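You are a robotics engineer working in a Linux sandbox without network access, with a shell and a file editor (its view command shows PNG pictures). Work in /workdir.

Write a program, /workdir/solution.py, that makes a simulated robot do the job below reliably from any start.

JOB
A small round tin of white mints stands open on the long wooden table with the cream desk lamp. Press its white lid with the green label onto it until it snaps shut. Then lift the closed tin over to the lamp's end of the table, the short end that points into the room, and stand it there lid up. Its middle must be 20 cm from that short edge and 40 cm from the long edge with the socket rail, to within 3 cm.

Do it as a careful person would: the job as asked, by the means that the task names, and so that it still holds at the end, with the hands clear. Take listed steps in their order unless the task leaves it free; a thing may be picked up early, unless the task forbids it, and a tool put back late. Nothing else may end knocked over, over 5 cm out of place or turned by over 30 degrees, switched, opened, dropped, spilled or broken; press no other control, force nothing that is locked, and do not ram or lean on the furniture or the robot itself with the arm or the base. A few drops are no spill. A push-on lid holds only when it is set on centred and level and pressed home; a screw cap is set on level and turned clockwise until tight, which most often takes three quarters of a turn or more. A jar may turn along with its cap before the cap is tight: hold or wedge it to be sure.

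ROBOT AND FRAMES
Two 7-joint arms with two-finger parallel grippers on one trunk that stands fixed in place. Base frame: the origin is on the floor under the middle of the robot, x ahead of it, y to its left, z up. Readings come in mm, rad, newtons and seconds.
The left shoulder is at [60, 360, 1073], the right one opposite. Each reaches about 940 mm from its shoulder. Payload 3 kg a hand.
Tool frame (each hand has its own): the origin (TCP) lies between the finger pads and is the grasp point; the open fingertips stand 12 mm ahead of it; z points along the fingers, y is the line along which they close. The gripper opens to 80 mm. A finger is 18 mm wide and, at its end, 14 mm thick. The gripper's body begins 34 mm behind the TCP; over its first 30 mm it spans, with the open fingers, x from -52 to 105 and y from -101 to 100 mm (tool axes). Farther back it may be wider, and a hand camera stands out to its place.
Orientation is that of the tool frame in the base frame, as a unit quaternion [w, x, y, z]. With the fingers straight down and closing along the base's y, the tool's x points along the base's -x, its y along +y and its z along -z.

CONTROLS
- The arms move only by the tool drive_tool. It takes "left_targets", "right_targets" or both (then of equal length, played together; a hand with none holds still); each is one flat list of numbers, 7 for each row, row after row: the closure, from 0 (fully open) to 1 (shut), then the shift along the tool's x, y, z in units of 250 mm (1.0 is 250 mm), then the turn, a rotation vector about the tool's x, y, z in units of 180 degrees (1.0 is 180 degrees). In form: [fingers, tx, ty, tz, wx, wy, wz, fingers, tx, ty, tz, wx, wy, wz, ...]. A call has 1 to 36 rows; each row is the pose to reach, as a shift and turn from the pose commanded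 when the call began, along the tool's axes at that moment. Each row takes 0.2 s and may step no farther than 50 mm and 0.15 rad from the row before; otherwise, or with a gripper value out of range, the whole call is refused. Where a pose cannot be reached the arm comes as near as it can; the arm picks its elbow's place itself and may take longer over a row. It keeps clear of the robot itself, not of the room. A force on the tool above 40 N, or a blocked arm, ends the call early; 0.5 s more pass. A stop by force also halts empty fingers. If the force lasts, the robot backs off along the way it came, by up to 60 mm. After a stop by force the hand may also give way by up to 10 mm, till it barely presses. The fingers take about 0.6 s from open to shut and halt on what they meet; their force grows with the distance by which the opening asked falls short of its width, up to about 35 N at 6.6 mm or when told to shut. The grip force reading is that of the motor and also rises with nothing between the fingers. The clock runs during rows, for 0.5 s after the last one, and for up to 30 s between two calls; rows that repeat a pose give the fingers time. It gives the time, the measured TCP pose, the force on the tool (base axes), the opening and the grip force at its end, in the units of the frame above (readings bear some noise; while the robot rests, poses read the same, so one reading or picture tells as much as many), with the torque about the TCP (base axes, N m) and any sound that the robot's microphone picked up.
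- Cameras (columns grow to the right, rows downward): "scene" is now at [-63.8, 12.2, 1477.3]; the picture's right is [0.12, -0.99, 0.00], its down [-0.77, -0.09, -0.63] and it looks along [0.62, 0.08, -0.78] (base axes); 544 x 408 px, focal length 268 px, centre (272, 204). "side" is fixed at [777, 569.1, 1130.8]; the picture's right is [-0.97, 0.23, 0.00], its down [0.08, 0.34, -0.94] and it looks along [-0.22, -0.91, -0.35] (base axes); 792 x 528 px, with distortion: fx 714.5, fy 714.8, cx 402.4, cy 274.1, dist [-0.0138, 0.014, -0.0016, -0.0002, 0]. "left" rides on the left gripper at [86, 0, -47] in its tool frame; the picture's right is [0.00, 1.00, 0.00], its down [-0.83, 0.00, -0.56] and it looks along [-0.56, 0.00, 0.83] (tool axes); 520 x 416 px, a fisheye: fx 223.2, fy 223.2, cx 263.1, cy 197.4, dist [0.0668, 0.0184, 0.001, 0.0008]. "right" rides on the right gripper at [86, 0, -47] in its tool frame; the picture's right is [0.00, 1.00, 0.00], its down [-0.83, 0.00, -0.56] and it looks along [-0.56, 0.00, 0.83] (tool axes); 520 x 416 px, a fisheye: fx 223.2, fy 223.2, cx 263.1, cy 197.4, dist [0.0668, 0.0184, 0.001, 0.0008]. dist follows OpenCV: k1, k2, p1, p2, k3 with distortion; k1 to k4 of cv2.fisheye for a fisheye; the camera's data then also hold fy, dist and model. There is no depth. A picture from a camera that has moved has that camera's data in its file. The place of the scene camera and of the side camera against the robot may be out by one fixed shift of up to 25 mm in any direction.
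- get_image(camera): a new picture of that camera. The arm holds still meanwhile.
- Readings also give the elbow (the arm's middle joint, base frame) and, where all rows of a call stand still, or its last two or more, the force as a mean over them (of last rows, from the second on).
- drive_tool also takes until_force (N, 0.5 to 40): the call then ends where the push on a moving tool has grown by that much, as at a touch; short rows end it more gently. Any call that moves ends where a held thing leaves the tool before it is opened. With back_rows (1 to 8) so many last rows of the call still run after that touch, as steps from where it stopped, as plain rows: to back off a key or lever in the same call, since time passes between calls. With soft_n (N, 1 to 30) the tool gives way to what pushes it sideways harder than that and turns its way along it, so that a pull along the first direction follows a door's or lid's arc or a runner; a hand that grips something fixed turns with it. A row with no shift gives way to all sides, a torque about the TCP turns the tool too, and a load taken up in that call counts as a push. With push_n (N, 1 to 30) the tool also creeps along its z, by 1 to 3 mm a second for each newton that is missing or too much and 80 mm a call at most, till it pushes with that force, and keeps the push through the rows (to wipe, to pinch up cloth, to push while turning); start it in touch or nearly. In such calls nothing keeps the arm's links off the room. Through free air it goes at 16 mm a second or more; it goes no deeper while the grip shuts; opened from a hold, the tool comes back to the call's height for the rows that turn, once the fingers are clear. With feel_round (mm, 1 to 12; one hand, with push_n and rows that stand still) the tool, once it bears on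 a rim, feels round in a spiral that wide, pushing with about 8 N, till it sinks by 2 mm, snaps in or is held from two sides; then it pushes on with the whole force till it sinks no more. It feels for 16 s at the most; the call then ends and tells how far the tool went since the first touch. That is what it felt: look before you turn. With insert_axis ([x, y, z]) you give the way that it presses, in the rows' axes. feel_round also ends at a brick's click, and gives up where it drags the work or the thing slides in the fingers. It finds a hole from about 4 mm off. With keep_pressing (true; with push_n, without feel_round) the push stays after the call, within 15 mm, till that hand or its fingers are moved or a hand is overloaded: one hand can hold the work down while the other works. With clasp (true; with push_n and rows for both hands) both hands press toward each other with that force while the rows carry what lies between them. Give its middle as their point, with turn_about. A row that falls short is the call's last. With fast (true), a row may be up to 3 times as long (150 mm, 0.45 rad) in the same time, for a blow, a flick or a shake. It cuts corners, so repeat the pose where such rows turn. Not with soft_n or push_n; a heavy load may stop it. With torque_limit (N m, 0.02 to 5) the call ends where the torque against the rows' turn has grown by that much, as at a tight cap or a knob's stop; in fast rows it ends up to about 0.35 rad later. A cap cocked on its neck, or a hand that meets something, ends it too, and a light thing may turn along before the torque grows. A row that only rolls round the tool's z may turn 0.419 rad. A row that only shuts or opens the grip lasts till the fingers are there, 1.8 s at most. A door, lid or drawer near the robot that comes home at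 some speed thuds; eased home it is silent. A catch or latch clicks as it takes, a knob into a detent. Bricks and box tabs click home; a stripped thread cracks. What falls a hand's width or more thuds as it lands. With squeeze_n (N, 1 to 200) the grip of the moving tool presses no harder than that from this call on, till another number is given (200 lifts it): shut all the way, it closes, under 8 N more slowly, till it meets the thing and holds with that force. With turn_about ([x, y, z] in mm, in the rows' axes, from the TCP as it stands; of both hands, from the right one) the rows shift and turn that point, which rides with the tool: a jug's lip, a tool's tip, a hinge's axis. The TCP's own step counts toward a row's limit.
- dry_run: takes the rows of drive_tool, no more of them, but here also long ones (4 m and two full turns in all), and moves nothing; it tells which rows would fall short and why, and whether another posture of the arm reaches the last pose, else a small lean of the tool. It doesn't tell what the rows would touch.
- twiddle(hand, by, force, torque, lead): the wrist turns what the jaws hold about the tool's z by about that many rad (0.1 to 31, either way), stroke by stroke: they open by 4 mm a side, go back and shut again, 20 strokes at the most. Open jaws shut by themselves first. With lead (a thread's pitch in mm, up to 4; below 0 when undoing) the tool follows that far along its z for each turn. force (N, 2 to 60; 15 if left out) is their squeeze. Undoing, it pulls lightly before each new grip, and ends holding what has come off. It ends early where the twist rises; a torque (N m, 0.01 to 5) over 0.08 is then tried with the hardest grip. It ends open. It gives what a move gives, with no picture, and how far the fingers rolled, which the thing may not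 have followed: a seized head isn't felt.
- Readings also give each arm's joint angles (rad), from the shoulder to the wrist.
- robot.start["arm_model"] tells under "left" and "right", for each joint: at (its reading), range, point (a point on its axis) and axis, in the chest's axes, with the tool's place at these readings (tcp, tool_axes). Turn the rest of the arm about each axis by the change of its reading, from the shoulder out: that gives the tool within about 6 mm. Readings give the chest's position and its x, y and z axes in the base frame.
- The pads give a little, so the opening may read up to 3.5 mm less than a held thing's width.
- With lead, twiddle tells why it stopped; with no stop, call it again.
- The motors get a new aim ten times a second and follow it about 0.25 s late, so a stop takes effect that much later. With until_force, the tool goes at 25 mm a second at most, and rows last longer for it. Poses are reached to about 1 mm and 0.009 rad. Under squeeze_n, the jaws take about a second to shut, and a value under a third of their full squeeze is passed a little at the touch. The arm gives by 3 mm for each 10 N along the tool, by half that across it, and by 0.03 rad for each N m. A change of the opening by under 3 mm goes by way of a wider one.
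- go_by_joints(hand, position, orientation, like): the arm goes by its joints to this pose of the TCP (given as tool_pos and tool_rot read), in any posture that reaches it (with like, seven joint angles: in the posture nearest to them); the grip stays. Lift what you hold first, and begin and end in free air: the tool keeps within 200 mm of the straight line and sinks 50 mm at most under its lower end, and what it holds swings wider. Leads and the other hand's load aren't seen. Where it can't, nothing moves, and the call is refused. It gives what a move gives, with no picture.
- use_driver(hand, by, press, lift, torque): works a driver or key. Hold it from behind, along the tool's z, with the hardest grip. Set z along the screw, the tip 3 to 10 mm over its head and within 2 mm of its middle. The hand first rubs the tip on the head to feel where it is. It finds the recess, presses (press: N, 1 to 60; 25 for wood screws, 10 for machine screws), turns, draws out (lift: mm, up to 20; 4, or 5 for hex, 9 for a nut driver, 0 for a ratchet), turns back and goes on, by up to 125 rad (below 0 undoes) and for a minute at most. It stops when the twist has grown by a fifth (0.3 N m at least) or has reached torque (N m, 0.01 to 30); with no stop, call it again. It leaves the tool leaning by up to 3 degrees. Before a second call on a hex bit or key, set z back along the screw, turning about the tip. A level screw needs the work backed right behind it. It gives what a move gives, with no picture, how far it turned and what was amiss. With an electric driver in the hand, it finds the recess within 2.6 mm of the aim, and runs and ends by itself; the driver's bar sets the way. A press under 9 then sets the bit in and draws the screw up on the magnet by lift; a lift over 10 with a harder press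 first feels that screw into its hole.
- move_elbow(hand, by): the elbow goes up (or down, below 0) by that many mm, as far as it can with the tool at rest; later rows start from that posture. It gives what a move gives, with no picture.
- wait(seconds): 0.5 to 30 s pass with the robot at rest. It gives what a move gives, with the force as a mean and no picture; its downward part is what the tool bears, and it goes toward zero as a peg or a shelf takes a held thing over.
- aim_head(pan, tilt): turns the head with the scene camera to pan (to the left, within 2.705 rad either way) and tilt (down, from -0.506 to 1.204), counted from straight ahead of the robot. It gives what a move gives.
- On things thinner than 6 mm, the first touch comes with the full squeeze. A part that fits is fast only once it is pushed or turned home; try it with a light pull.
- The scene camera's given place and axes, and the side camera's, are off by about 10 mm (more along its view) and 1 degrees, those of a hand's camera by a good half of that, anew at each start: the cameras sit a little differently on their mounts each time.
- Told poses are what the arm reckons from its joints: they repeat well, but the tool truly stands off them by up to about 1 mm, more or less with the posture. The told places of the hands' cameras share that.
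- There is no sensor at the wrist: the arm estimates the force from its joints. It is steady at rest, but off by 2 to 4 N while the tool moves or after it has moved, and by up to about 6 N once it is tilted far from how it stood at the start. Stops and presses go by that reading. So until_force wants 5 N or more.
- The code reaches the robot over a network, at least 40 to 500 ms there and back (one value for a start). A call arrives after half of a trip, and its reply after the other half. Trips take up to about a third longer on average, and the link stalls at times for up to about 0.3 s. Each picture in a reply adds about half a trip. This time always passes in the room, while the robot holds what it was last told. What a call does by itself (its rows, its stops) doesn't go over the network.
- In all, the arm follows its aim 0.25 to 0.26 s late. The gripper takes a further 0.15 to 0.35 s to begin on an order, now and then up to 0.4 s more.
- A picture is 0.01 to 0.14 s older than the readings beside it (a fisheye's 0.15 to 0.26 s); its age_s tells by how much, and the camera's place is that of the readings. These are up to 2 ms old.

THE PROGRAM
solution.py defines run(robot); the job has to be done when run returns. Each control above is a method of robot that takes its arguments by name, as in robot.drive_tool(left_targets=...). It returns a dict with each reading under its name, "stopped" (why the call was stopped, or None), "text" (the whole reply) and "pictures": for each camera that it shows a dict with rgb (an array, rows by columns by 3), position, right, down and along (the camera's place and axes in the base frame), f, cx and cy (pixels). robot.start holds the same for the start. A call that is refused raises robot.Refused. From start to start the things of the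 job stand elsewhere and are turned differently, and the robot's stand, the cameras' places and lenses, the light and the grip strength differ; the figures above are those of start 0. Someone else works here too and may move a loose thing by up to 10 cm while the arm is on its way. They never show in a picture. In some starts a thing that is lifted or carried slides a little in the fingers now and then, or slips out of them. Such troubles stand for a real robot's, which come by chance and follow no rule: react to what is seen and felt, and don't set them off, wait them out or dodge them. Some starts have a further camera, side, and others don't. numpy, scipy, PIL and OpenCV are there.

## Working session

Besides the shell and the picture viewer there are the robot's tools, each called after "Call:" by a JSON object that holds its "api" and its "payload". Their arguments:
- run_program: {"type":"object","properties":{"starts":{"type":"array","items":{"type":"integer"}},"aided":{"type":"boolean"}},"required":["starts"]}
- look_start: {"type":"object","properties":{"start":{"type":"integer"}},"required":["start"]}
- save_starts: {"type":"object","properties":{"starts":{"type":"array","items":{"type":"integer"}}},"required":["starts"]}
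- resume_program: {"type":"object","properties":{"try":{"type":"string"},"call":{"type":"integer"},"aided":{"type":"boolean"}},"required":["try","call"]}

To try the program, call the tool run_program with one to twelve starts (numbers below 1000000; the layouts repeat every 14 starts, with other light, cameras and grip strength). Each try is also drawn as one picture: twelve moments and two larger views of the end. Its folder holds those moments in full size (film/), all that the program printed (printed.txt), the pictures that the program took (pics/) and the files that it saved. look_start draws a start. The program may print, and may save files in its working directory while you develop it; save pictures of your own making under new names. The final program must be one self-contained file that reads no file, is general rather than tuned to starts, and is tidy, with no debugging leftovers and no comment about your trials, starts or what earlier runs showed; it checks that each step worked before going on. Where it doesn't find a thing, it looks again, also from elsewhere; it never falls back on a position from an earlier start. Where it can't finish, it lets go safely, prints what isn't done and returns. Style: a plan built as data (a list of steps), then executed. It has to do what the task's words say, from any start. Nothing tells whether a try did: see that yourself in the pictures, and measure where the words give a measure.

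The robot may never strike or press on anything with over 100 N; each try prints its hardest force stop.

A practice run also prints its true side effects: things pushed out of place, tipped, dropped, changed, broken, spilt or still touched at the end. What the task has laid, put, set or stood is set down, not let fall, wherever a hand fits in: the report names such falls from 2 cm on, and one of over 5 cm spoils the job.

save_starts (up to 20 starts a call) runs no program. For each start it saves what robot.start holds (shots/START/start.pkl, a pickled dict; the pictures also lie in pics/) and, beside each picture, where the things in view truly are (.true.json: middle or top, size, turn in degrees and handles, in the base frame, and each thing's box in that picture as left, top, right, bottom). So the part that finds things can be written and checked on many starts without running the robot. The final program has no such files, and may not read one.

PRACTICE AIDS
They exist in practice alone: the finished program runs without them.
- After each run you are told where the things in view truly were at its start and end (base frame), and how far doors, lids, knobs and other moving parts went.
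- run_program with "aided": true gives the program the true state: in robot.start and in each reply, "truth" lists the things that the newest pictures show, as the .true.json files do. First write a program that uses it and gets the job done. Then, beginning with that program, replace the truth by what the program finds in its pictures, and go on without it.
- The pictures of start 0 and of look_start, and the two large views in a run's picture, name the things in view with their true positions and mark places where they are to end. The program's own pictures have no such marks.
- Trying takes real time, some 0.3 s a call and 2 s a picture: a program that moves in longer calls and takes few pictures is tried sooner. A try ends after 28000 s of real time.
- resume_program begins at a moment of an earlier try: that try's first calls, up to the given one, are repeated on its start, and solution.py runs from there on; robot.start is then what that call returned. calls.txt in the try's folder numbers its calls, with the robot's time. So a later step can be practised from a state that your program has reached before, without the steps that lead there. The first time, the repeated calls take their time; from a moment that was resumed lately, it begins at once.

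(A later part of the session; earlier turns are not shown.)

View /workdir/dev/scene_0.png

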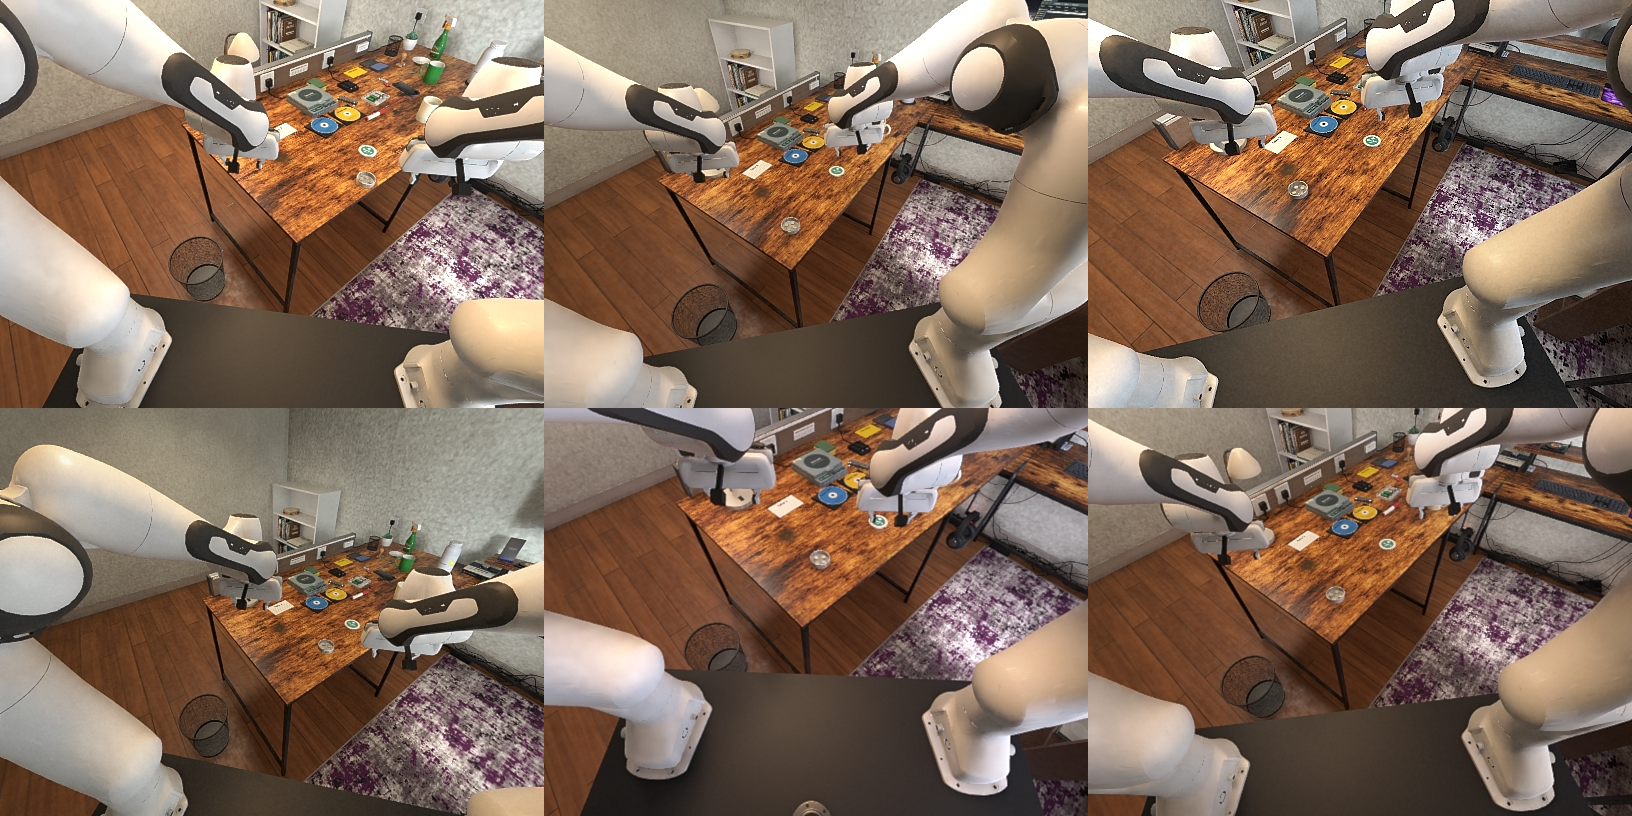

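View /workdir/dev/scene_6.png

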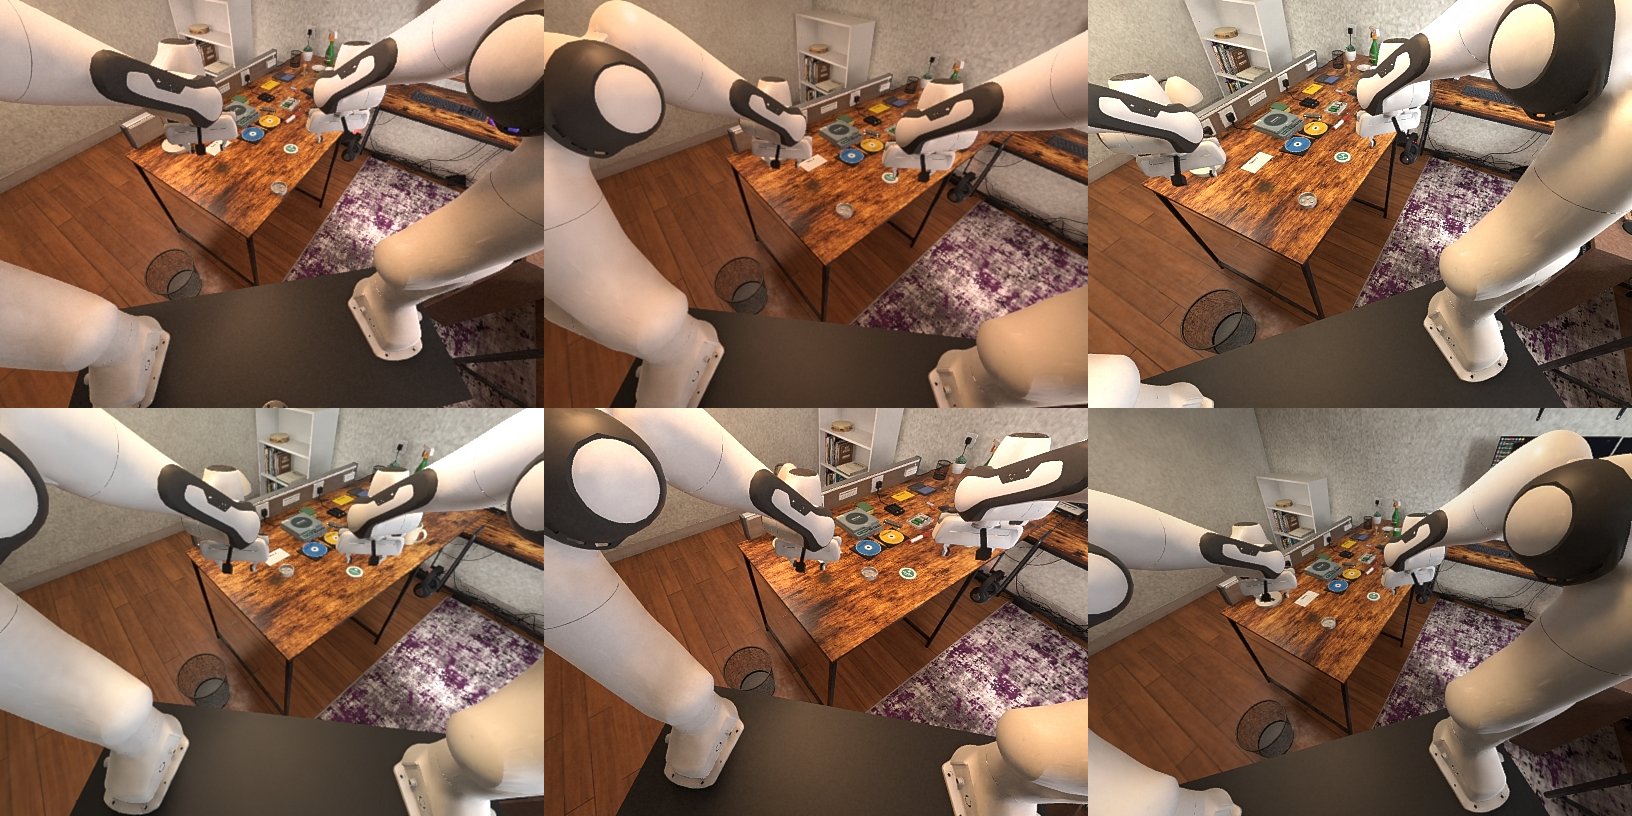

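```bash
cd /workdir; cat > dev/z.py <<'E'
import pickle, numpy as np
from PIL import Image
M=Image.new('RGB',(1584,1056))
for i,s in enumerate([1,9,12,11]):
    d=pickle.load(open(f'shots/{s}/start.pkl','rb'))
    M.paste(Image.fromarray(d['pictures']['side']['rgb']),((i%2)*792,(i//2)*528))
    print(s,d['pictures']['side']['position'], d['pictures']['right']['f'], d['pictures']['right']['cx'],d['pictures']['right']['dist'], d['pictures']['scene']['f'], d['pictures']['scene']['position'])
M.save('dev/side.png')
M=Image.new('RGB',(520*3,416*2))
for i,s in enumerate([1,9,12]):
    d=pickle.load(open(f'shots/{s}/start.pkl','rb'))
    M.paste(Image.fromarray(d['pictures']['right']['rgb']),(i*520,0))
    M.paste(Image.fromarray(d['pictures']['left']['rgb']),(i*520,416))
M.save('dev/hands.png')
E
python3 dev/z.py
```

```text
1 [ 207.3 -677.4 1075.8] 223.2 263.1 [0.0668 0.0184 0.001  0.0008] 242.9 [ -58.3  -19.4 1485.5]
9 [1233.1 -409.2 1081.8] 223.2 263.1 [0.0668 0.0184 0.001  0.0008] 241.3 [ -61.6   12.7 1480. ]
12 [1265.3 -367.8 1028.1] 223.2 263.1 [0.0668 0.0184 0.001  0.0008] 212.2 [ -52.2   21.2 1495.2]
11 [ 232.4 -656.9 1127.4] 223.2 263.1 [0.0668 0.0184 0.001  0.0008] 203.1 [ -54.5  -27.  1493.5]
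```

View /workdir/dev/side.png

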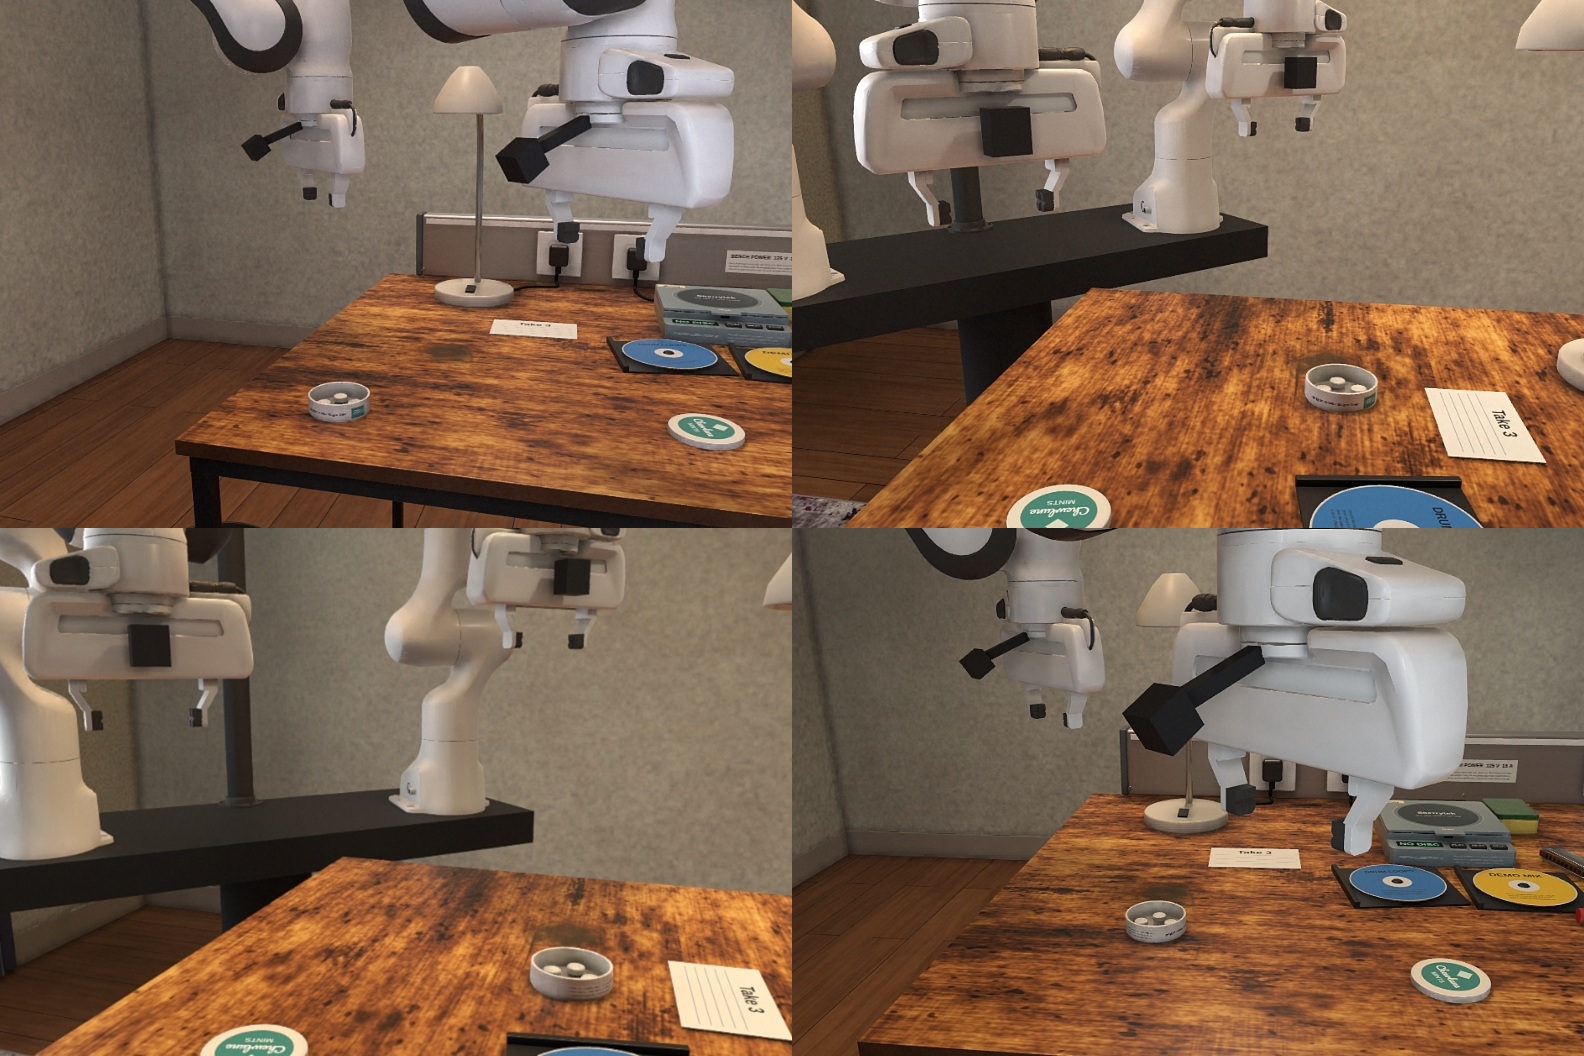

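View /workdir/dev/hands.png

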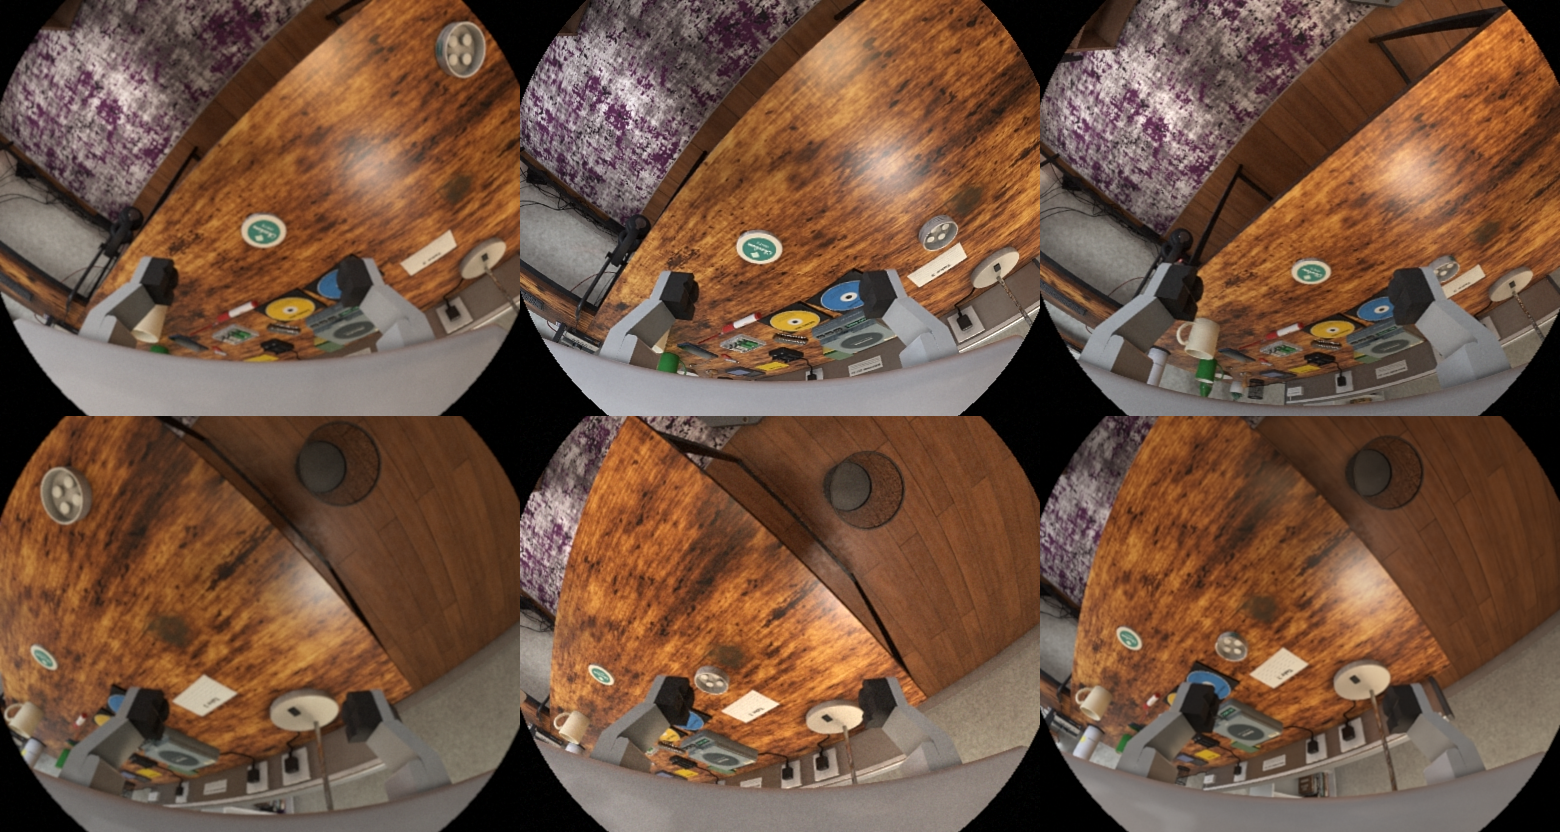

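```bash
cd /workdir; cat > dev/lib0.py <<'E'
import numpy as np, pickle, time
from scipy.spatial.transform import Rotation as Rot
SH={'left':np.array([60.,360,1073]),'right':np.array([60.,-360,1073])}
R0=np.diag([-1.,1,-1])
def ori(head,lean=0.):
    return Rot.from_euler('z',head,degrees=True).as_matrix()@Rot.from_euler('y',-lean,degrees=True).as_matrix()@R0
class B:
    def __init__(s,robot):
        s.r=robot; s.last=robot.start; s.cl={'left':0.,'right':0.}; s.log=[]; s.truth={}; s.note(robot.start)
    def note(s,rep):
        s.last={**s.last,**rep}
        for t in rep.get('truth',[]) or []:
            s.truth[t['name']]=t
        return rep
    def pose(s,h):
        q=s.last[h+'_tool_rot']
        return np.array(s.last[h+'_tool_pos']),Rot.from_quat([q[1],q[2],q[3],q[0]]).as_matrix()
    def move(s,h,pos=None,R=None,cl=None,step=40,hold=1,**kw):
        p,Q=s.pose(h)
        pos=p if pos is None else np.array(pos,float); R=Q if R is None else R
        if cl is not None: s.cl[h]=cl
        d=Q.T@(pos-p); w=Rot.from_matrix(Q.T@R).as_rotvec()
        n=max(1,int(np.ceil(max(np.linalg.norm(d)/step,np.linalg.norm(w)/0.14))))
        rows=[]
        for i in list(range(1,n+1))+[n]*hold:
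            rows+= [s.cl[h],*(d*i/n/250),*(w*i/n/np.pi)]
        rep=s.note(s.r.drive_tool(**{h+'_targets':[float(x) for x in rows]},**kw))
        s.show(h,rep,'move %s %s'%(np.round(pos,1),kw))
        return rep
    def show(s,h,rep,tag):
        print(tag,'->',rep['time'],rep[h+'_tool_pos'],rep[h+'_tool_rot'],'F',rep[h+'_wrist_force'],'open',rep[h+'_opening'],rep[h+'_gripper_force'],'stop',rep['stopped'],'pics',list(rep.get('pictures',{})), [k for k in rep if 'sound' in k and rep[k]])
    def pic(s,cam,tag=''):
        rep=s.note(s.r.get_image(camera=cam))
        s.log.append(dict(tag=tag,cam=cam,pic=rep['pictures'][cam],rd={k:v for k,v in s.last.items() if k not in('pictures','arm_model')},truth=dict(s.truth)))
        pickle.dump(s.log,open('log.pkl','wb'))
        return rep
def head(h,p): 
    d=np.array(p[:2])-SH[h][:2]; return np.degrees(np.arctan2(d[1],d[0]))
E
cat dev/lib0.py > solution.py; cat >> solution.py <<'E'
def run(robot):
    b=B(robot); h='right'
    print(robot.start.get('truth'))
    rep=b.move('left',[450,420,1000],ori(0))
    print(rep['text']); print(rep.keys())
    b.pic('scene')
    for (p,hd,ln) in [([680,-180,930],15,0),([700,-150,870],60,0),([680,-140,870],-45,0),([720,-160,880],15,20),([640,-160,860],15,-20)]:
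        b.move(h,p,ori(hd,ln)); rep=b.pic(h,'cal')
    print(rep['text']); print(rep.keys())
    L=np.array(b.truth['mint tin lid']['centre']); T=np.array(b.truth['mint tin']['centre'])
    print(L,T)
    R=ori(head(h,L),0)
    b.move(h,[L[0],L[1],850],R); b.pic(h,'lid850')
    b.move(h,[L[0],L[1],800],R); b.pic(h,'lid800')
    b.move(h,[L[0],L[1],776],R); b.pic(h,'lid776')
    rep=b.move(h,[L[0],L[1],755],R,step=3,hold=0,until_force=6); print(rep['text'])
    b.pic(h,'touch'); 
    p,_=b.pose(h)
    b.move(h,[L[0],L[1],p[2]+1.5],R)
    rep=b.move(h,cl=1,hold=3); print(rep['text'])
    b.pic(h,'grip')
    b.move(h,[L[0],L[1],805],R,step=15); b.pic(h,'lifted'); b.pic('side')
    R=ori(head(h,T),0)
    b.move(h,[T[0]+60,T[1],805],R,step=30); b.pic(h,'near')
    b.move(h,[T[0],T[1],805],R,step=30); b.pic(h,'over')
    b.move(h,[T[0],T[1],790],R,step=30); b.pic(h,'over'); b.pic('side')
E
```

```text
(no output)
```

Call:
{"api": "run_program", "payload": {"starts": [1], "aided": true}}

```text
start 1: the program ran to its end; ended at 31 s after 33 calls; force stops 0; side effects: mint tin/cap is still touched; picture: runs/002_start1/film.png
truly, at the start (base frame, mm): mint tin middle [516.0, -1.0, 760.0], turned -31.0 degrees; work wing top [1117.0, -198.0, 750.0], turned -135.0 degrees; mint tin lid middle [813.0, -247.0, 753.0], turned -135.0 degrees; mint middle [525.0, 13.0, 757.0], turned -31.0 degrees; mint middle [501.0, 7.0, 757.0], turned -31.0 degrees; desk lamp middle [905.0, 297.0, 946.0], turned -45.0 degrees; mint middle [531.0, -10.0, 757.0], turned -31.0 degrees; mint middle [509.0, -17.0, 757.0], turned -31.0 degrees; lamp switch middle [908.0, 300.0, 774.0], turned to -12.0 degrees (shut -12.0, open 12.0); session card middle [898.0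, 120.0, 751.0], turned -43.0 degrees; music disc middle [969.0, -71.0, 757.0], turned -36.0 degrees; disc tray middle [969.0, -71.0, 755.0], turned -36.0 degrees
truly, at the end (base frame, mm): mint tin middle [516.0, -1.0, 760.0], turned -31.0 degrees; work wing top [1117.0, -198.0, 750.0], turned -135.0 degrees; mint tin lid middle [516.0, -1.0, 780.0], turned -105.0 degrees; mint middle [525.0, 13.0, 757.0], turned -31.0 degrees; mint middle [501.0, 7.0, 757.0], turned -31.0 degrees; mint middle [531.0, -10.0, 757.0], turned -31.0 degrees; mint middle [509.0, -17.0, 757.0], turned -31.0 degrees; session card middle [898.0, 120.0, 751.0], turned -43.0 degrees
truly, parts that move: lamp switch turns from -12 (shut) to 12 (open) degrees: -12 at the start, -12 to -12 on the way, -12 at the end; disc player play key slides from 0 (shut) to 2 (open) mm: -0 at the start, -0 to -0 on the way, -0 at the end; disc player next key slides from 0 (shut) to 2 (open) mm: -0 at the start, -0 to -0 on the way, -0 at the end; disc player stop key slides from 0 (shut) to 2 (open) mm: -0 at the start, -0 to -0 on the way, -0 at the end
ft_joint angles: [-0.049, -0.37, -0.105, 2.656, -0.049, 0.855, -0.113]
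left_elbow: [21.9, 366.9, 1397.1]
right_tool_pos: [812.6, -247.0, 762.5]
right_tool_rot: [0.0, -0.076, 0.997, 0.0]
right_wrist_force: [0.8, 0.2, -0.1]
right_ft_torque: [-0.01, 0.25, 0.09]
right_opening: 80.1
right_gripper_force: 0.1
right_joint angles: [0.096, 1.11, 0.082, 1.124, -0.093, 0.911, 0.038]
right_elbow: [377.1, -323.0, 1140.2]
right joints allow a turn about the tool's z of: [2.269, -4.014]
chest position: [-0.1, 0.1, 1073.0]
chest axes: [[1.0, 0.0, 0.0], [0.0, 1.0, 0.0], [0.0, 0.0, 1.0]]
head pan, tilt: [-0.182, 0.815]
stopped in row 8 (right hand): the force on the tool changed by as much as was asked; the commanded pose now lies on the row's line, as far along as the tool got
move [ 813. -247.  764.] {} -> 21.2 [813.8, -247.1, 763.5] [0.0, -0.071, 0.997, 0.0] F [0.6, 0.4, -0.2] open 80.1 0.1 stop None pics [] []
move [ 813.8 -247.1  763.5] {} -> 23.0 [813.8, -247.1, 763.5] [0.0, -0.071, 0.997, 0.0] F [0.6, 0.5, -0.4] open 74.2 30.6 stop None pics [] []
time: 23.0
left_tool_pos: [450.4, 419.7, 1000.3]
left_tool_rot: [0.0, 0.0, 1.0, 0.0]
left_wrist_force: [-0.5, -1.1, -2.9]
left_mean force: [-0.72, -1.28, -2.83]
left_ft_torque: [-0.01, -0.11, 0.1]
left_opening: 80.1
left_gripper_force: 0.1
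left_joint angles: [-0.049, -0.37, -0.105, 2.656, -0.049, 0.855, -0.113]
left_elbow: [21.9, 366.9, 1397.1]
right_tool_pos: [813.8, -247.1, 763.5]
right_tool_rot: [0.0, -0.071, 0.997, 0.0]
right_wrist_force: [0.6, 0.5, -0.4]
right_mean force: [0.54, 0.28, -0.25]
right_ft_torque: [-0.07, 0.18, 0.01]
right_opening: 74.2
right_gripper_force: 30.6
right_joint angles: [0.098, 1.112, 0.08, 1.117, -0.091, 0.916, 0.045]
right_elbow: [378.0, -322.1, 1139.0]
right joints allow a turn about the tool's z of: [2.269, -4.014]
chest position: [-0.1, 0.1, 1073.0]
chest axes: [[1.0, 0.0, 0.0], [0.0, 1.0, 0.0], [0.0, 0.0, 1.0]]
head pan, tilt: [-0.182, 0.815]
move [ 813. -247.  805.] {} -> 24.5 [812.7, -246.7, 805.3] [0.001, -0.076, 0.997, 0.0] F [1.4, 1.3, -0.6] open 74.2 31.1 stop None pics [] []
move [576.  -1. 805.] {} -> 27.8 [576.9, -0.6, 805.8] [0.001, -0.325, 0.946, 0.001] F [0.9, 0.5, 0.6] open 74.2 30.8 stop None pics [] []
move [516.  -1. 805.] {} -> 29.3 [515.9, -1.8, 804.5] [-0.002, -0.328, 0.945, -0.002] F [0.6, 0.7, -0.1] open 74.2 31.4 stop None pics [] []
move [516.  -1. 790.] {} -> 30.4 [516.0, 0.1, 790.0] [0.002, -0.329, 0.944, 0.001] F [1.6, 0.0, -0.8] open 74.2 31.0 stop None pics [] []
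```

```bash
cd /workdir; ls runs/002_start1 runs/002_start1/pics | head -70; grep -v "^left_\|^right_\|^chest\|^head" runs/002_start1/printed.txt | cut -c1-330 | sed -n 2,40p; cat > dev/mont.py <<'E'
import sys, pickle
from PIL import Image, ImageDraw
def mont(ims,out,cols=3,tags=None):
    w=max(i.size[0] for i in ims); h=max(i.size[1] for i in ims)
    M=Image.new('RGB',(w*cols,h*((len(ims)+cols-1)//cols)))
    for i,im in enumerate(ims):
        M.paste(im,((i%cols)*w,(i//cols)*h))
        if tags: ImageDraw.Draw(M).text(((i%cols)*w+3,(i//cols)*h+3),str(tags[i]),fill=(255,255,0))
    M.save(out)
if __name__=='__main__':
    log=pickle.load(open(sys.argv[1],'rb'))
    idx=[int(x) for x in sys.argv[2:]] or range(len(log))
    mont([Image.fromarray(log[i]['pic']['rgb']) for i in idx],'dev/m.png',3,[f"{i} {log[i]['tag']}" for i in idx])
E
python3 dev/mont.py runs/002_start1/log.pkl 6 8 10 11 13 15
```

```text
runs/002_start1:
calls.txt
film
film.png
log.pkl
pics
printed.txt
solution.py

runs/002_start1/pics:
000_left.json
000_left.png
000_right.json
000_right.png
000_scene.json
000_scene.png
000_side.json
000_side.png
002_scene.json
002_scene.png
004_right.json
004_right.png
006_right.json
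006_right.png
009_right.json
009_right.png
011_right.json
011_right.png
013_right.json
013_right.png
016_right.json
016_right.png
018_right.json
018_right.png
020_right.json
020_right.png
022_right.json
022_right.png
026_right.json
026_right.png
028_right.json
028_right.png
029_side.json
029_side.png
032_right.json
032_right.png
034_right.json
034_right.png
036_right.json
036_right.png
037_side.json
037_side.png
move [ 450.  420. 1000.] {} -> 2.2 [449.9, 420.1, 1000.3] [0.0, -0.001, 1.0, -0.001] F [-0.2, -1.3, -1.5] open 80.1 0.0 stop None pics [] []
time: 2.2
left joints allow a turn about the tool's z of: [4.189, -2.967]
dict_keys(['stopped', 'text', 'time', 'left_tool_pos', 'left_tool_rot', 'left_wrist_force', 'left_ft_torque', 'left_opening', 'left_gripper_force', 'left_joint angles', 'left_elbow', 'right_tool_pos', 'right_tool_rot', 'right_wrist_force', 'right_ft_torque', 'right_opening', 'right_gripper_force', 'right_joint angles', 'right_el
move [ 680. -180.  930.] {} -> 3.6 [680.2, -180.3, 930.3] [0.0, -0.13, 0.991, -0.003] F [0.2, 0.4, 0.4] open 80.1 0.0 stop None pics [] []
move [ 700. -150.  870.] {} -> 5.7 [699.9, -150.0, 869.8] [0.001, -0.499, 0.867, 0.0] F [0.0, 0.1, -0.3] open 80.1 0.0 stop None pics [] []
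move [ 680. -140.  870.] {} -> 9.3 [680.1, -139.6, 870.4] [-0.002, 0.383, 0.924, 0.002] F [0.6, 0.3, -0.6] open 80.1 0.2 stop None pics [] []
move [ 720. -160.  880.] {} -> 11.8 [719.9, -160.4, 879.5] [0.174, -0.131, 0.976, 0.023] F [1.2, 0.4, -1.2] open 80.1 0.0 stop None pics [] []
move [ 640. -160.  860.] {} -> 13.8 [639.4, -159.2, 860.3] [-0.175, -0.128, 0.976, -0.023] F [-0.2, 0.1, -1.1] open 80.1 0.1 stop None pics [] []
taken
dict_keys(['stopped', 'text', 'taken', 'truth', 'pictures'])
[ 813. -247.  753.] [516.  -1. 760.]
move [ 813. -247.  850.] {} -> 15.7 [812.8, -247.7, 850.3] [0.001, -0.072, 0.997, 0.0] F [0.0, 0.1, 0.2] open 80.1 0.0 stop None pics [] []
move [ 813. -247.  800.] {} -> 16.9 [813.6, -247.0, 799.7] [-0.001, -0.076, 0.997, 0.0] F [0.4, -0.4, 0.3] open 80.1 0.1 stop None pics [] []
move [ 813. -247.  776.] {} -> 18.0 [812.8, -246.9, 776.5] [0.0, -0.076, 0.997, 0.0] F [1.0, 0.4, -0.2] open 80.1 0.1 stop None pics [] []
move [ 813. -247.  755.] {'until_force': 6} -> 20.2 [812.6, -247.0, 762.5] [0.0, -0.076, 0.997, 0.0] F [0.8, 0.2, -0.1] open 80.1 0.1 stop stopped in row 8 (right hand): the force on the tool changed by as much as was asked; the commanded pose now lies on the row's line, as far along as the tool got pics [] []
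time: 20.2
right joints allow a turn about the tool's z of: [2.269, -4.014]
stopped in row 8 (right hand): the force on the tool changed by as much as was asked; the commanded pose now lies on the row's line, as far along as the tool got
move [ 813. -247.  764.] {} -> 21.2 [813.8, -247.1, 763.5] [0.0, -0.071, 0.997, 0.0] F [0.6, 0.4, -0.2] open 80.1 0.1 stop None pics [] []
move [ 813.8 -247.1  763.5] {} -> 23.0 [813.8, -247.1, 763.5] [0.0, -0.071, 0.997, 0.0] F [0.6, 0.5, -0.4] open 74.2 30.6 stop None pics [] []
time: 23.0
right joints allow a turn about the tool's z of: [2.269, -4.014]
move [ 813. -247.  805.] {} -> 24.5 [812.7, -246.7, 805.3] [0.001, -0.076, 0.997, 0.0] F [1.4, 1.3, -0.6] open 74.2 31.1 stop None pics [] []
move [576.  -1. 805.] {} -> 27.8 [576.9, -0.6, 805.8] [0.001, -0.325, 0.946, 0.001] F [0.9, 0.5, 0.6] open 74.2 30.8 stop None pics [] []
move [516.  -1. 805.] {} -> 29.3 [515.9, -1.8, 804.5] [-0.002, -0.328, 0.945, -0.002] F [0.6, 0.7, -0.1] open 74.2 31.4 stop None pics [] []
move [516.  -1. 790.] {} -> 30.4 [516.0, 0.1, 790.0] [0.002, -0.329, 0.944, 0.001] F [1.6, 0.0, -0.8] open 74.2 31.0 stop None pics [] []
```

View /workdir/dev/m.png

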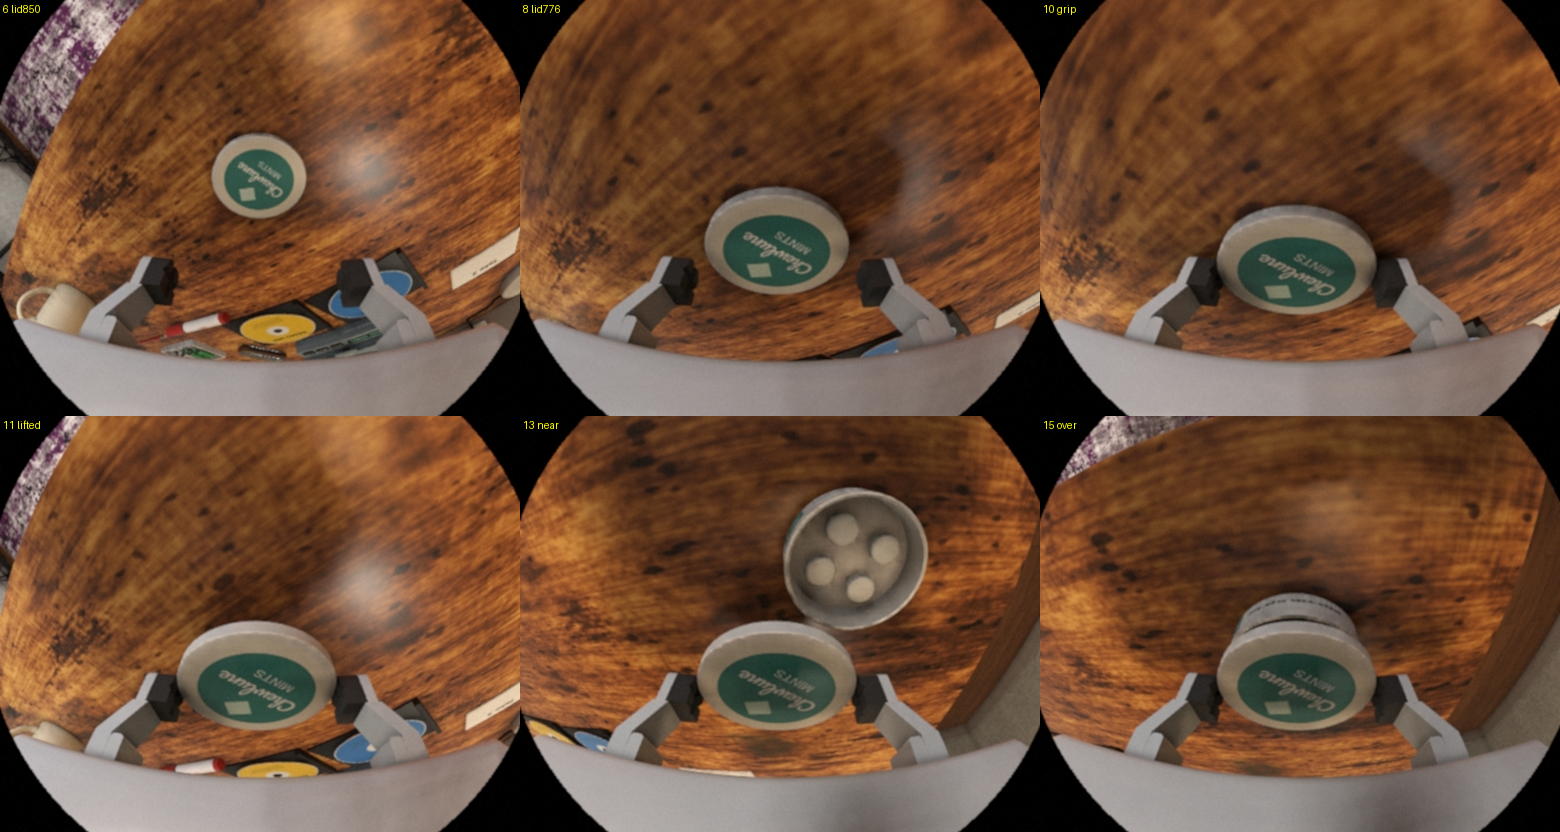

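```bash
cd /workdir; tail -8 runs/002_start1/calls.txt | cut -c1-200; cat dev/lib0.py > solution.py; cat >> solution.py <<'E'
def run(robot):
    b=B(robot); h='right'; b.cl[h]=1
    print(robot.start.keys())
    if 'right_tool_pos' not in b.last: b.note(robot.wait(seconds=0.5))
    p,R=b.pose(h)
    def tr():
        b.pic('side'); print([ (k,v['centre'],v['tilt'],v['foot_top_z']) for k,v in b.truth.items() if 'tin' in k]); b.pic(h)
    rep=b.move(h,[516,-1,770],step=2,hold=0,until_force=6); tr()
    for i in range(7):
        rep=b.note(robot.drive_tool(right_targets=[1,0,0,1.5/250,0,0,0]*3)); b.show(h,rep,'push')
        print(rep['text'].split('head pan')[1], rep.get('right_mean force'), [k for k in rep if 'left' not in k and 'right' not in k])
        if rep['right_wrist_force'][2]>32: break
    tr()
    rep=b.move(h,cl=0,hold=3)
    b.move(h,[516,-1,800]); tr()
    b.move(h,cl=1,hold=3)
    rep=b.move(h,[516,-1,770],step=2,hold=0,until_force=6); 
    for i in range(8):
        rep=b.note(robot.drive_tool(right_targets=[1,0,0,1.5/250,0,0,0]*3)); b.show(h,rep,'push')
        print(rep['text'].split('head pan')[1], rep.get('right_mean force'))
        if rep['right_wrist_force'][2]>32: break
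    tr()
    b.move(h,[516,-1,800]); tr()
E
```

```text
26 24.6 s get_image
27 27.8 s drive_tool
28 27.9 s get_image
29 29.3 s drive_tool
30 29.3 s get_image
31 30.4 s drive_tool
32 30.4 s get_image
33 30.5 s get_image
```

Call:
{"api": "resume_program", "payload": {"try": "002_start1", "call": 32, "aided": true}}

```text
start 1: the program ran to its end; ended at 59 s after 31 calls; force stops 0; side effects: none; picture: runs/003_start1/film.png
truly, at the start (base frame, mm): mint tin middle [516.0, -1.0, 760.0], turned -31.0 degrees; work wing top [1117.0, -198.0, 750.0], turned -135.0 degrees; mint tin lid middle [813.0, -247.0, 753.0], turned -135.0 degrees; mint middle [525.0, 13.0, 757.0], turned -31.0 degrees; mint middle [501.0, 7.0, 757.0], turned -31.0 degrees; desk lamp middle [905.0, 297.0, 946.0], turned -45.0 degrees; mint middle [531.0, -10.0, 757.0], turned -31.0 degrees; mint middle [509.0, -17.0, 757.0], turned -31.0 degrees; lamp switch middle [908.0, 300.0, 774.0], turned to -12.0 degrees (shut -12.0, open 12.0); session card middle [898.0, 120.0, 751.0], turned -43.0 degrees; music disc middle [969.0, -71.0, 757.0], turned -36.0 degrees; disc tray middle [969.0, -71.0, 755.0], turned -36.0 degrees
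truly, at the end (base frame, mm): mint tin middle [517.0, 0.0, 760.0], turned -31.0 degrees; work wing top [1117.0, -198.0, 750.0], turned -135.0 degrees; mint tin lid middle [517.0, 0.0, 769.0], turned -105.0 degrees; mint middle [511.0, -16.0, 757.0], turned -31.0 degrees; mint middle [503.0, 7.0, 757.0], turned -31.0 degrees; mint middle [532.0, -9.0, 757.0], turned -31.0 degrees; mint middle [526.0, 14.0, 757.0], turned -31.0 degrees; session card middle [898.0, 120.0, 751.0], turned -43.0 degrees
truly, parts that move: lamp switch turns from -12 (shut) to 12 (open) degrees: -12 at the start, -12 to -12 on the way, -12 at the end; disc player play key slides from 0 (shut) to 2 (open) mm: -0 at the start, -0 to -0 on the way, -0 at the end; disc player next key slides from 0 (shut) to 2 (open) mm: -0 at the start, -0 to -0 on the way, -0 at the end; disc player stop key slides from 0 (shut) to 2 (open) mm: -0 at the start, -0 to -0 on the way, -0 at the end
784e+02] {} -> 43.5 [517.3, 0.5, 777.9] [0.003, -0.329, 0.944, 0.001] F [0.8, 0.5, 0.3] open 80.1 0.0 stop None pics [] []
move [516.  -1. 800.] {} -> 44.4 [514.0, -2.2, 791.3] [0.003, -0.328, 0.945, 0.001] F [1.0, 1.0, -1.4] open 80.1 0.0 stop None pics [] []
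[('mint tin', [517.0, 0.0, 760.0], 0, [750.0, 769.0]), ('mint tin lid', [517.0, 0.0, 769.0], 0, [766.0, 773.0])]
move [514.   -2.2 791.3] {} -> 46.6 [514.1, -2.1, 791.4] [0.003, -0.329, 0.944, 0.001] F [0.3, 0.6, -1.3] open 0.0 24.4 stop None pics [] []
move [516.  -1. 770.] {'until_force': 6} -> 48.3 [515.1, -1.9, 785.1] [0.003, -0.329, 0.944, 0.001] F [-0.1, -0.3, 0.9] open 0.0 24.3 stop stopped in row 6 (right hand): the force on the tool changed by as much as was asked; the commanded pose now lies on the row's line, as far along as the tool got pics [] []
push -> 49.5 [515.3, -1.8, 784.9] [0.003, -0.329, 0.944, 0.001] F [-0.4, -0.7, 4.2] open 0.0 23.9 stop None pics [] []
, tilt: [-0.182, 0.815] [-0.55, -0.74, 4.48]
push -> 50.6 [515.9, -1.3, 784.7] [0.003, -0.329, 0.944, 0.001] F [-0.4, -0.4, 6.6] open 0.0 24.3 stop None pics [] []
, tilt: [-0.182, 0.815] [-0.42, -0.76, 6.7]
push -> 51.8 [515.8, -1.3, 784.7] [0.005, -0.329, 0.944, 0.002] F [1.2, 0.7, 8.0] open 0.0 24.6 stop None pics [] []
, tilt: [-0.182, 0.815] [1.15, 0.69, 8.11]
push -> 52.9 [515.9, -1.1, 784.5] [0.005, -0.329, 0.944, 0.002] F [0.1, -0.3, 11.4] open 0.0 24.7 stop None pics [] []
, tilt: [-0.182, 0.815] [0.06, -0.41, 11.74]
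push -> 54.1 [516.2, -0.8, 784.5] [0.005, -0.329, 0.944, 0.002] F [-0.5, -1.0, 13.3] open 0.0 24.2 stop None pics [] []
, tilt: [-0.182, 0.815] [-0.7, -1.14, 13.55]
push -> 55.2 [516.4, -0.5, 784.5] [0.006, -0.329, 0.944, 0.002] F [-0.7, 0.1, 17.1] open 0.0 24.5 stop None pics [] []
, tilt: [-0.182, 0.815] [-1.13, -0.02, 17.17]
push -> 56.4 [516.9, -0.3, 784.4] [0.007, -0.329, 0.944, 0.002] F [-0.9, -0.9, 18.9] open 0.0 24.2 stop None pics [] []
, tilt: [-0.182, 0.815] [-1.32, -0.82, 19.28]
push -> 57.5 [517.3, -0.2, 784.2] [0.005, -0.329, 0.944, 0.001] F [-1.0, -1.8, 22.9] open 0.0 24.2 stop None pics [] []
, tilt: [-0.182, 0.815] [-1.1, -1.69, 23.0]
[('mint tin', [520.0, 2.0, 759.0], 0, [749.0, 769.0]), ('mint tin lid', [520.0, 2.0, 769.0], 0, [765.0, 772.0])]
move [516.  -1. 800.] {} -> 58.7 [513.4, -3.2, 787.8] [0.001, -0.328, 0.945, 0.0] F [0.9, -0.7, 0.5] open 0.0 24.6 stop None pics [] []
[('mint tin', [517.0, 0.0, 760.0], 0, [750.0, 769.0]), ('mint tin lid', [517.0, 0.0, 769.0], 0, [766.0, 773.0])]
```

```bash
cd /workdir; cut -c1-300 runs/003_start1/printed.txt | head -32; python3 dev/mont.py runs/003_start1/log.pkl 1 3 5 7 9; python3 - <<'E'
import pickle,sys
sys.path.insert(0,'dev')
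from mont import *
log=pickle.load(open('runs/003_start1/log.pkl','rb'))
mont([Image.fromarray(log[i]['pic']['rgb'][300:450,260:420]).resize((480,450),Image.LANCZOS) for i in (0,2,4,6,8)],'dev/m2.png',3)
E
```

```text
dict_keys(['stopped', 'text', 'time', 'left_tool_pos', 'left_tool_rot', 'left_wrist_force', 'left_ft_torque', 'left_opening', 'left_gripper_force', 'left_joint angles', 'left_elbow', 'right_tool_pos', 'right_tool_rot', 'right_wrist_force', 'right_ft_torque', 'right_opening', 'right_gripper_force', '
move [516.  -1. 770.] {'until_force': 6} -> 32.8 [515.9, -0.5, 780.1] [0.001, -0.329, 0.944, 0.001] F [1.0, 0.2, 1.6] open 74.2 30.9 stop stopped in row 9 (right hand): the force on the tool changed by as much as was asked; the commanded pose now lies on the row's line, as far along as the tool got 
[('mint tin', [516.0, -1.0, 760.0], 0, [750.0, 770.0]), ('mint tin lid', [516.0, -1.0, 770.0], 0, [767.0, 774.0])]
push -> 34.1 [516.2, -0.9, 779.9] [0.001, -0.329, 0.944, 0.001] F [0.2, 0.5, 4.7] open 74.2 31.0 stop None pics [] []
, tilt: [-0.182, 0.815] [0.3, 0.18, 4.65] ['stopped', 'text', 'time', 'chest position', 'chest axes', 'head pan, tilt', 'truth', 'pictures']
push -> 35.3 [516.5, -0.6, 779.8] [0.001, -0.329, 0.944, 0.001] F [0.4, -0.2, 6.5] open 74.2 30.9 stop None pics [] []
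, tilt: [-0.182, 0.815] [-0.08, -0.39, 6.65] ['stopped', 'text', 'time', 'chest position', 'chest axes', 'head pan, tilt', 'truth', 'pictures']
push -> 36.4 [516.4, -0.7, 779.7] [0.002, -0.329, 0.944, 0.002] F [1.4, 0.0, 8.2] open 74.2 31.2 stop None pics [] []
, tilt: [-0.182, 0.815] [1.35, 0.2, 8.15] ['stopped', 'text', 'time', 'chest position', 'chest axes', 'head pan, tilt', 'truth', 'pictures']
push -> 37.6 [516.5, -0.5, 779.5] [0.003, -0.329, 0.944, 0.002] F [1.0, 0.1, 11.6] open 74.2 31.1 stop None pics [] []
, tilt: [-0.182, 0.815] [0.81, -0.07, 11.86] ['stopped', 'text', 'time', 'chest position', 'chest axes', 'head pan, tilt', 'truth', 'pictures']
push -> 38.7 [516.5, -0.4, 778.6] [0.003, -0.329, 0.944, 0.001] F [0.5, -0.7, 12.7] open 74.2 30.6 stop None pics [] []
, tilt: [-0.182, 0.815]
heard: snap [0.11, -0.92, 12.86] ['stopped', 'text', 'time', 'chest position', 'chest axes', 'head pan, tilt', 'heard', 'truth', 'pictures']
push -> 39.9 [516.9, -0.1, 778.5] [0.003, -0.329, 0.944, 0.001] F [0.2, -1.2, 16.8] open 74.2 30.7 stop None pics [] []
, tilt: [-0.182, 0.815] [-0.34, -1.56, 16.8] ['stopped', 'text', 'time', 'chest position', 'chest axes', 'head pan, tilt', 'truth', 'pictures']
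push -> 41.0 [517.4, 0.5, 778.4] [0.003, -0.329, 0.944, 0.001] F [-0.6, -1.9, 18.1] open 74.2 31.0 stop None pics [] []
, tilt: [-0.182, 0.815] [-0.6, -2.23, 18.46] ['stopped', 'text', 'time', 'chest position', 'chest axes', 'head pan, tilt', 'truth', 'pictures']
[('mint tin', [517.0, 0.0, 759.0], 0, [750.0, 769.0]), ('mint tin lid', [517.0, 0.0, 769.0], 0, [765.0, 772.0])]
move [5.174e+02 5.000e-01 7.784e+02] {} -> 43.5 [517.3, 0.5, 777.9] [0.003, -0.329, 0.944, 0.001] F [0.8, 0.5, 0.3] open 80.1 0.0 stop None pics [] []
move [516.  -1. 800.] {} -> 44.4 [514.0, -2.2, 791.3] [0.003, -0.328, 0.945, 0.001] F [1.0, 1.0, -1.4] open 80.1 0.0 stop None pics [] []
[('mint tin', [517.0, 0.0, 760.0], 0, [750.0, 769.0]), ('mint tin lid', [517.0, 0.0, 769.0], 0, [766.0, 773.0])]
move [514.   -2.2 791.3] {} -> 46.6 [514.1, -2.1, 791.4] [0.003, -0.329, 0.944, 0.001] F [0.3, 0.6, -1.3] open 0.0 24.4 stop None pics [] []
move [516.  -1. 770.] {'until_force': 6} -> 48.3 [515.1, -1.9, 785.1] [0.003, -0.329, 0.944, 0.001] F [-0.1, -0.3, 0.9] open 0.0 24.3 stop stopped in row 6 (right hand): the force on the tool changed by as much as was asked; the commanded pose now lies on the row's line, as far along as the tool got
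push -> 49.5 [515.3, -1.8, 784.9] [0.003, -0.329, 0.944, 0.001] F [-0.4, -0.7, 4.2] open 0.0 23.9 stop None pics [] []
, tilt: [-0.182, 0.815] [-0.55, -0.74, 4.48]
push -> 50.6 [515.9, -1.3, 784.7] [0.003, -0.329, 0.944, 0.001] F [-0.4, -0.4, 6.6] open 0.0 24.3 stop None pics [] []
, tilt: [-0.182, 0.815] [-0.42, -0.76, 6.7]
push -> 51.8 [515.8, -1.3, 784.7] [0.005, -0.329, 0.944, 0.002] F [1.2, 0.7, 8.0] open 0.0 24.6 stop None pics [] []
, tilt: [-0.182, 0.815] [1.15, 0.69, 8.11]
push -> 52.9 [515.9, -1.1, 784.5] [0.005, -0.329, 0.944, 0.002] F [0.1, -0.3, 11.4] open 0.0 24.7 stop None pics [] []
, tilt: [-0.182, 0.815] [0.06, -0.41, 11.74]
```

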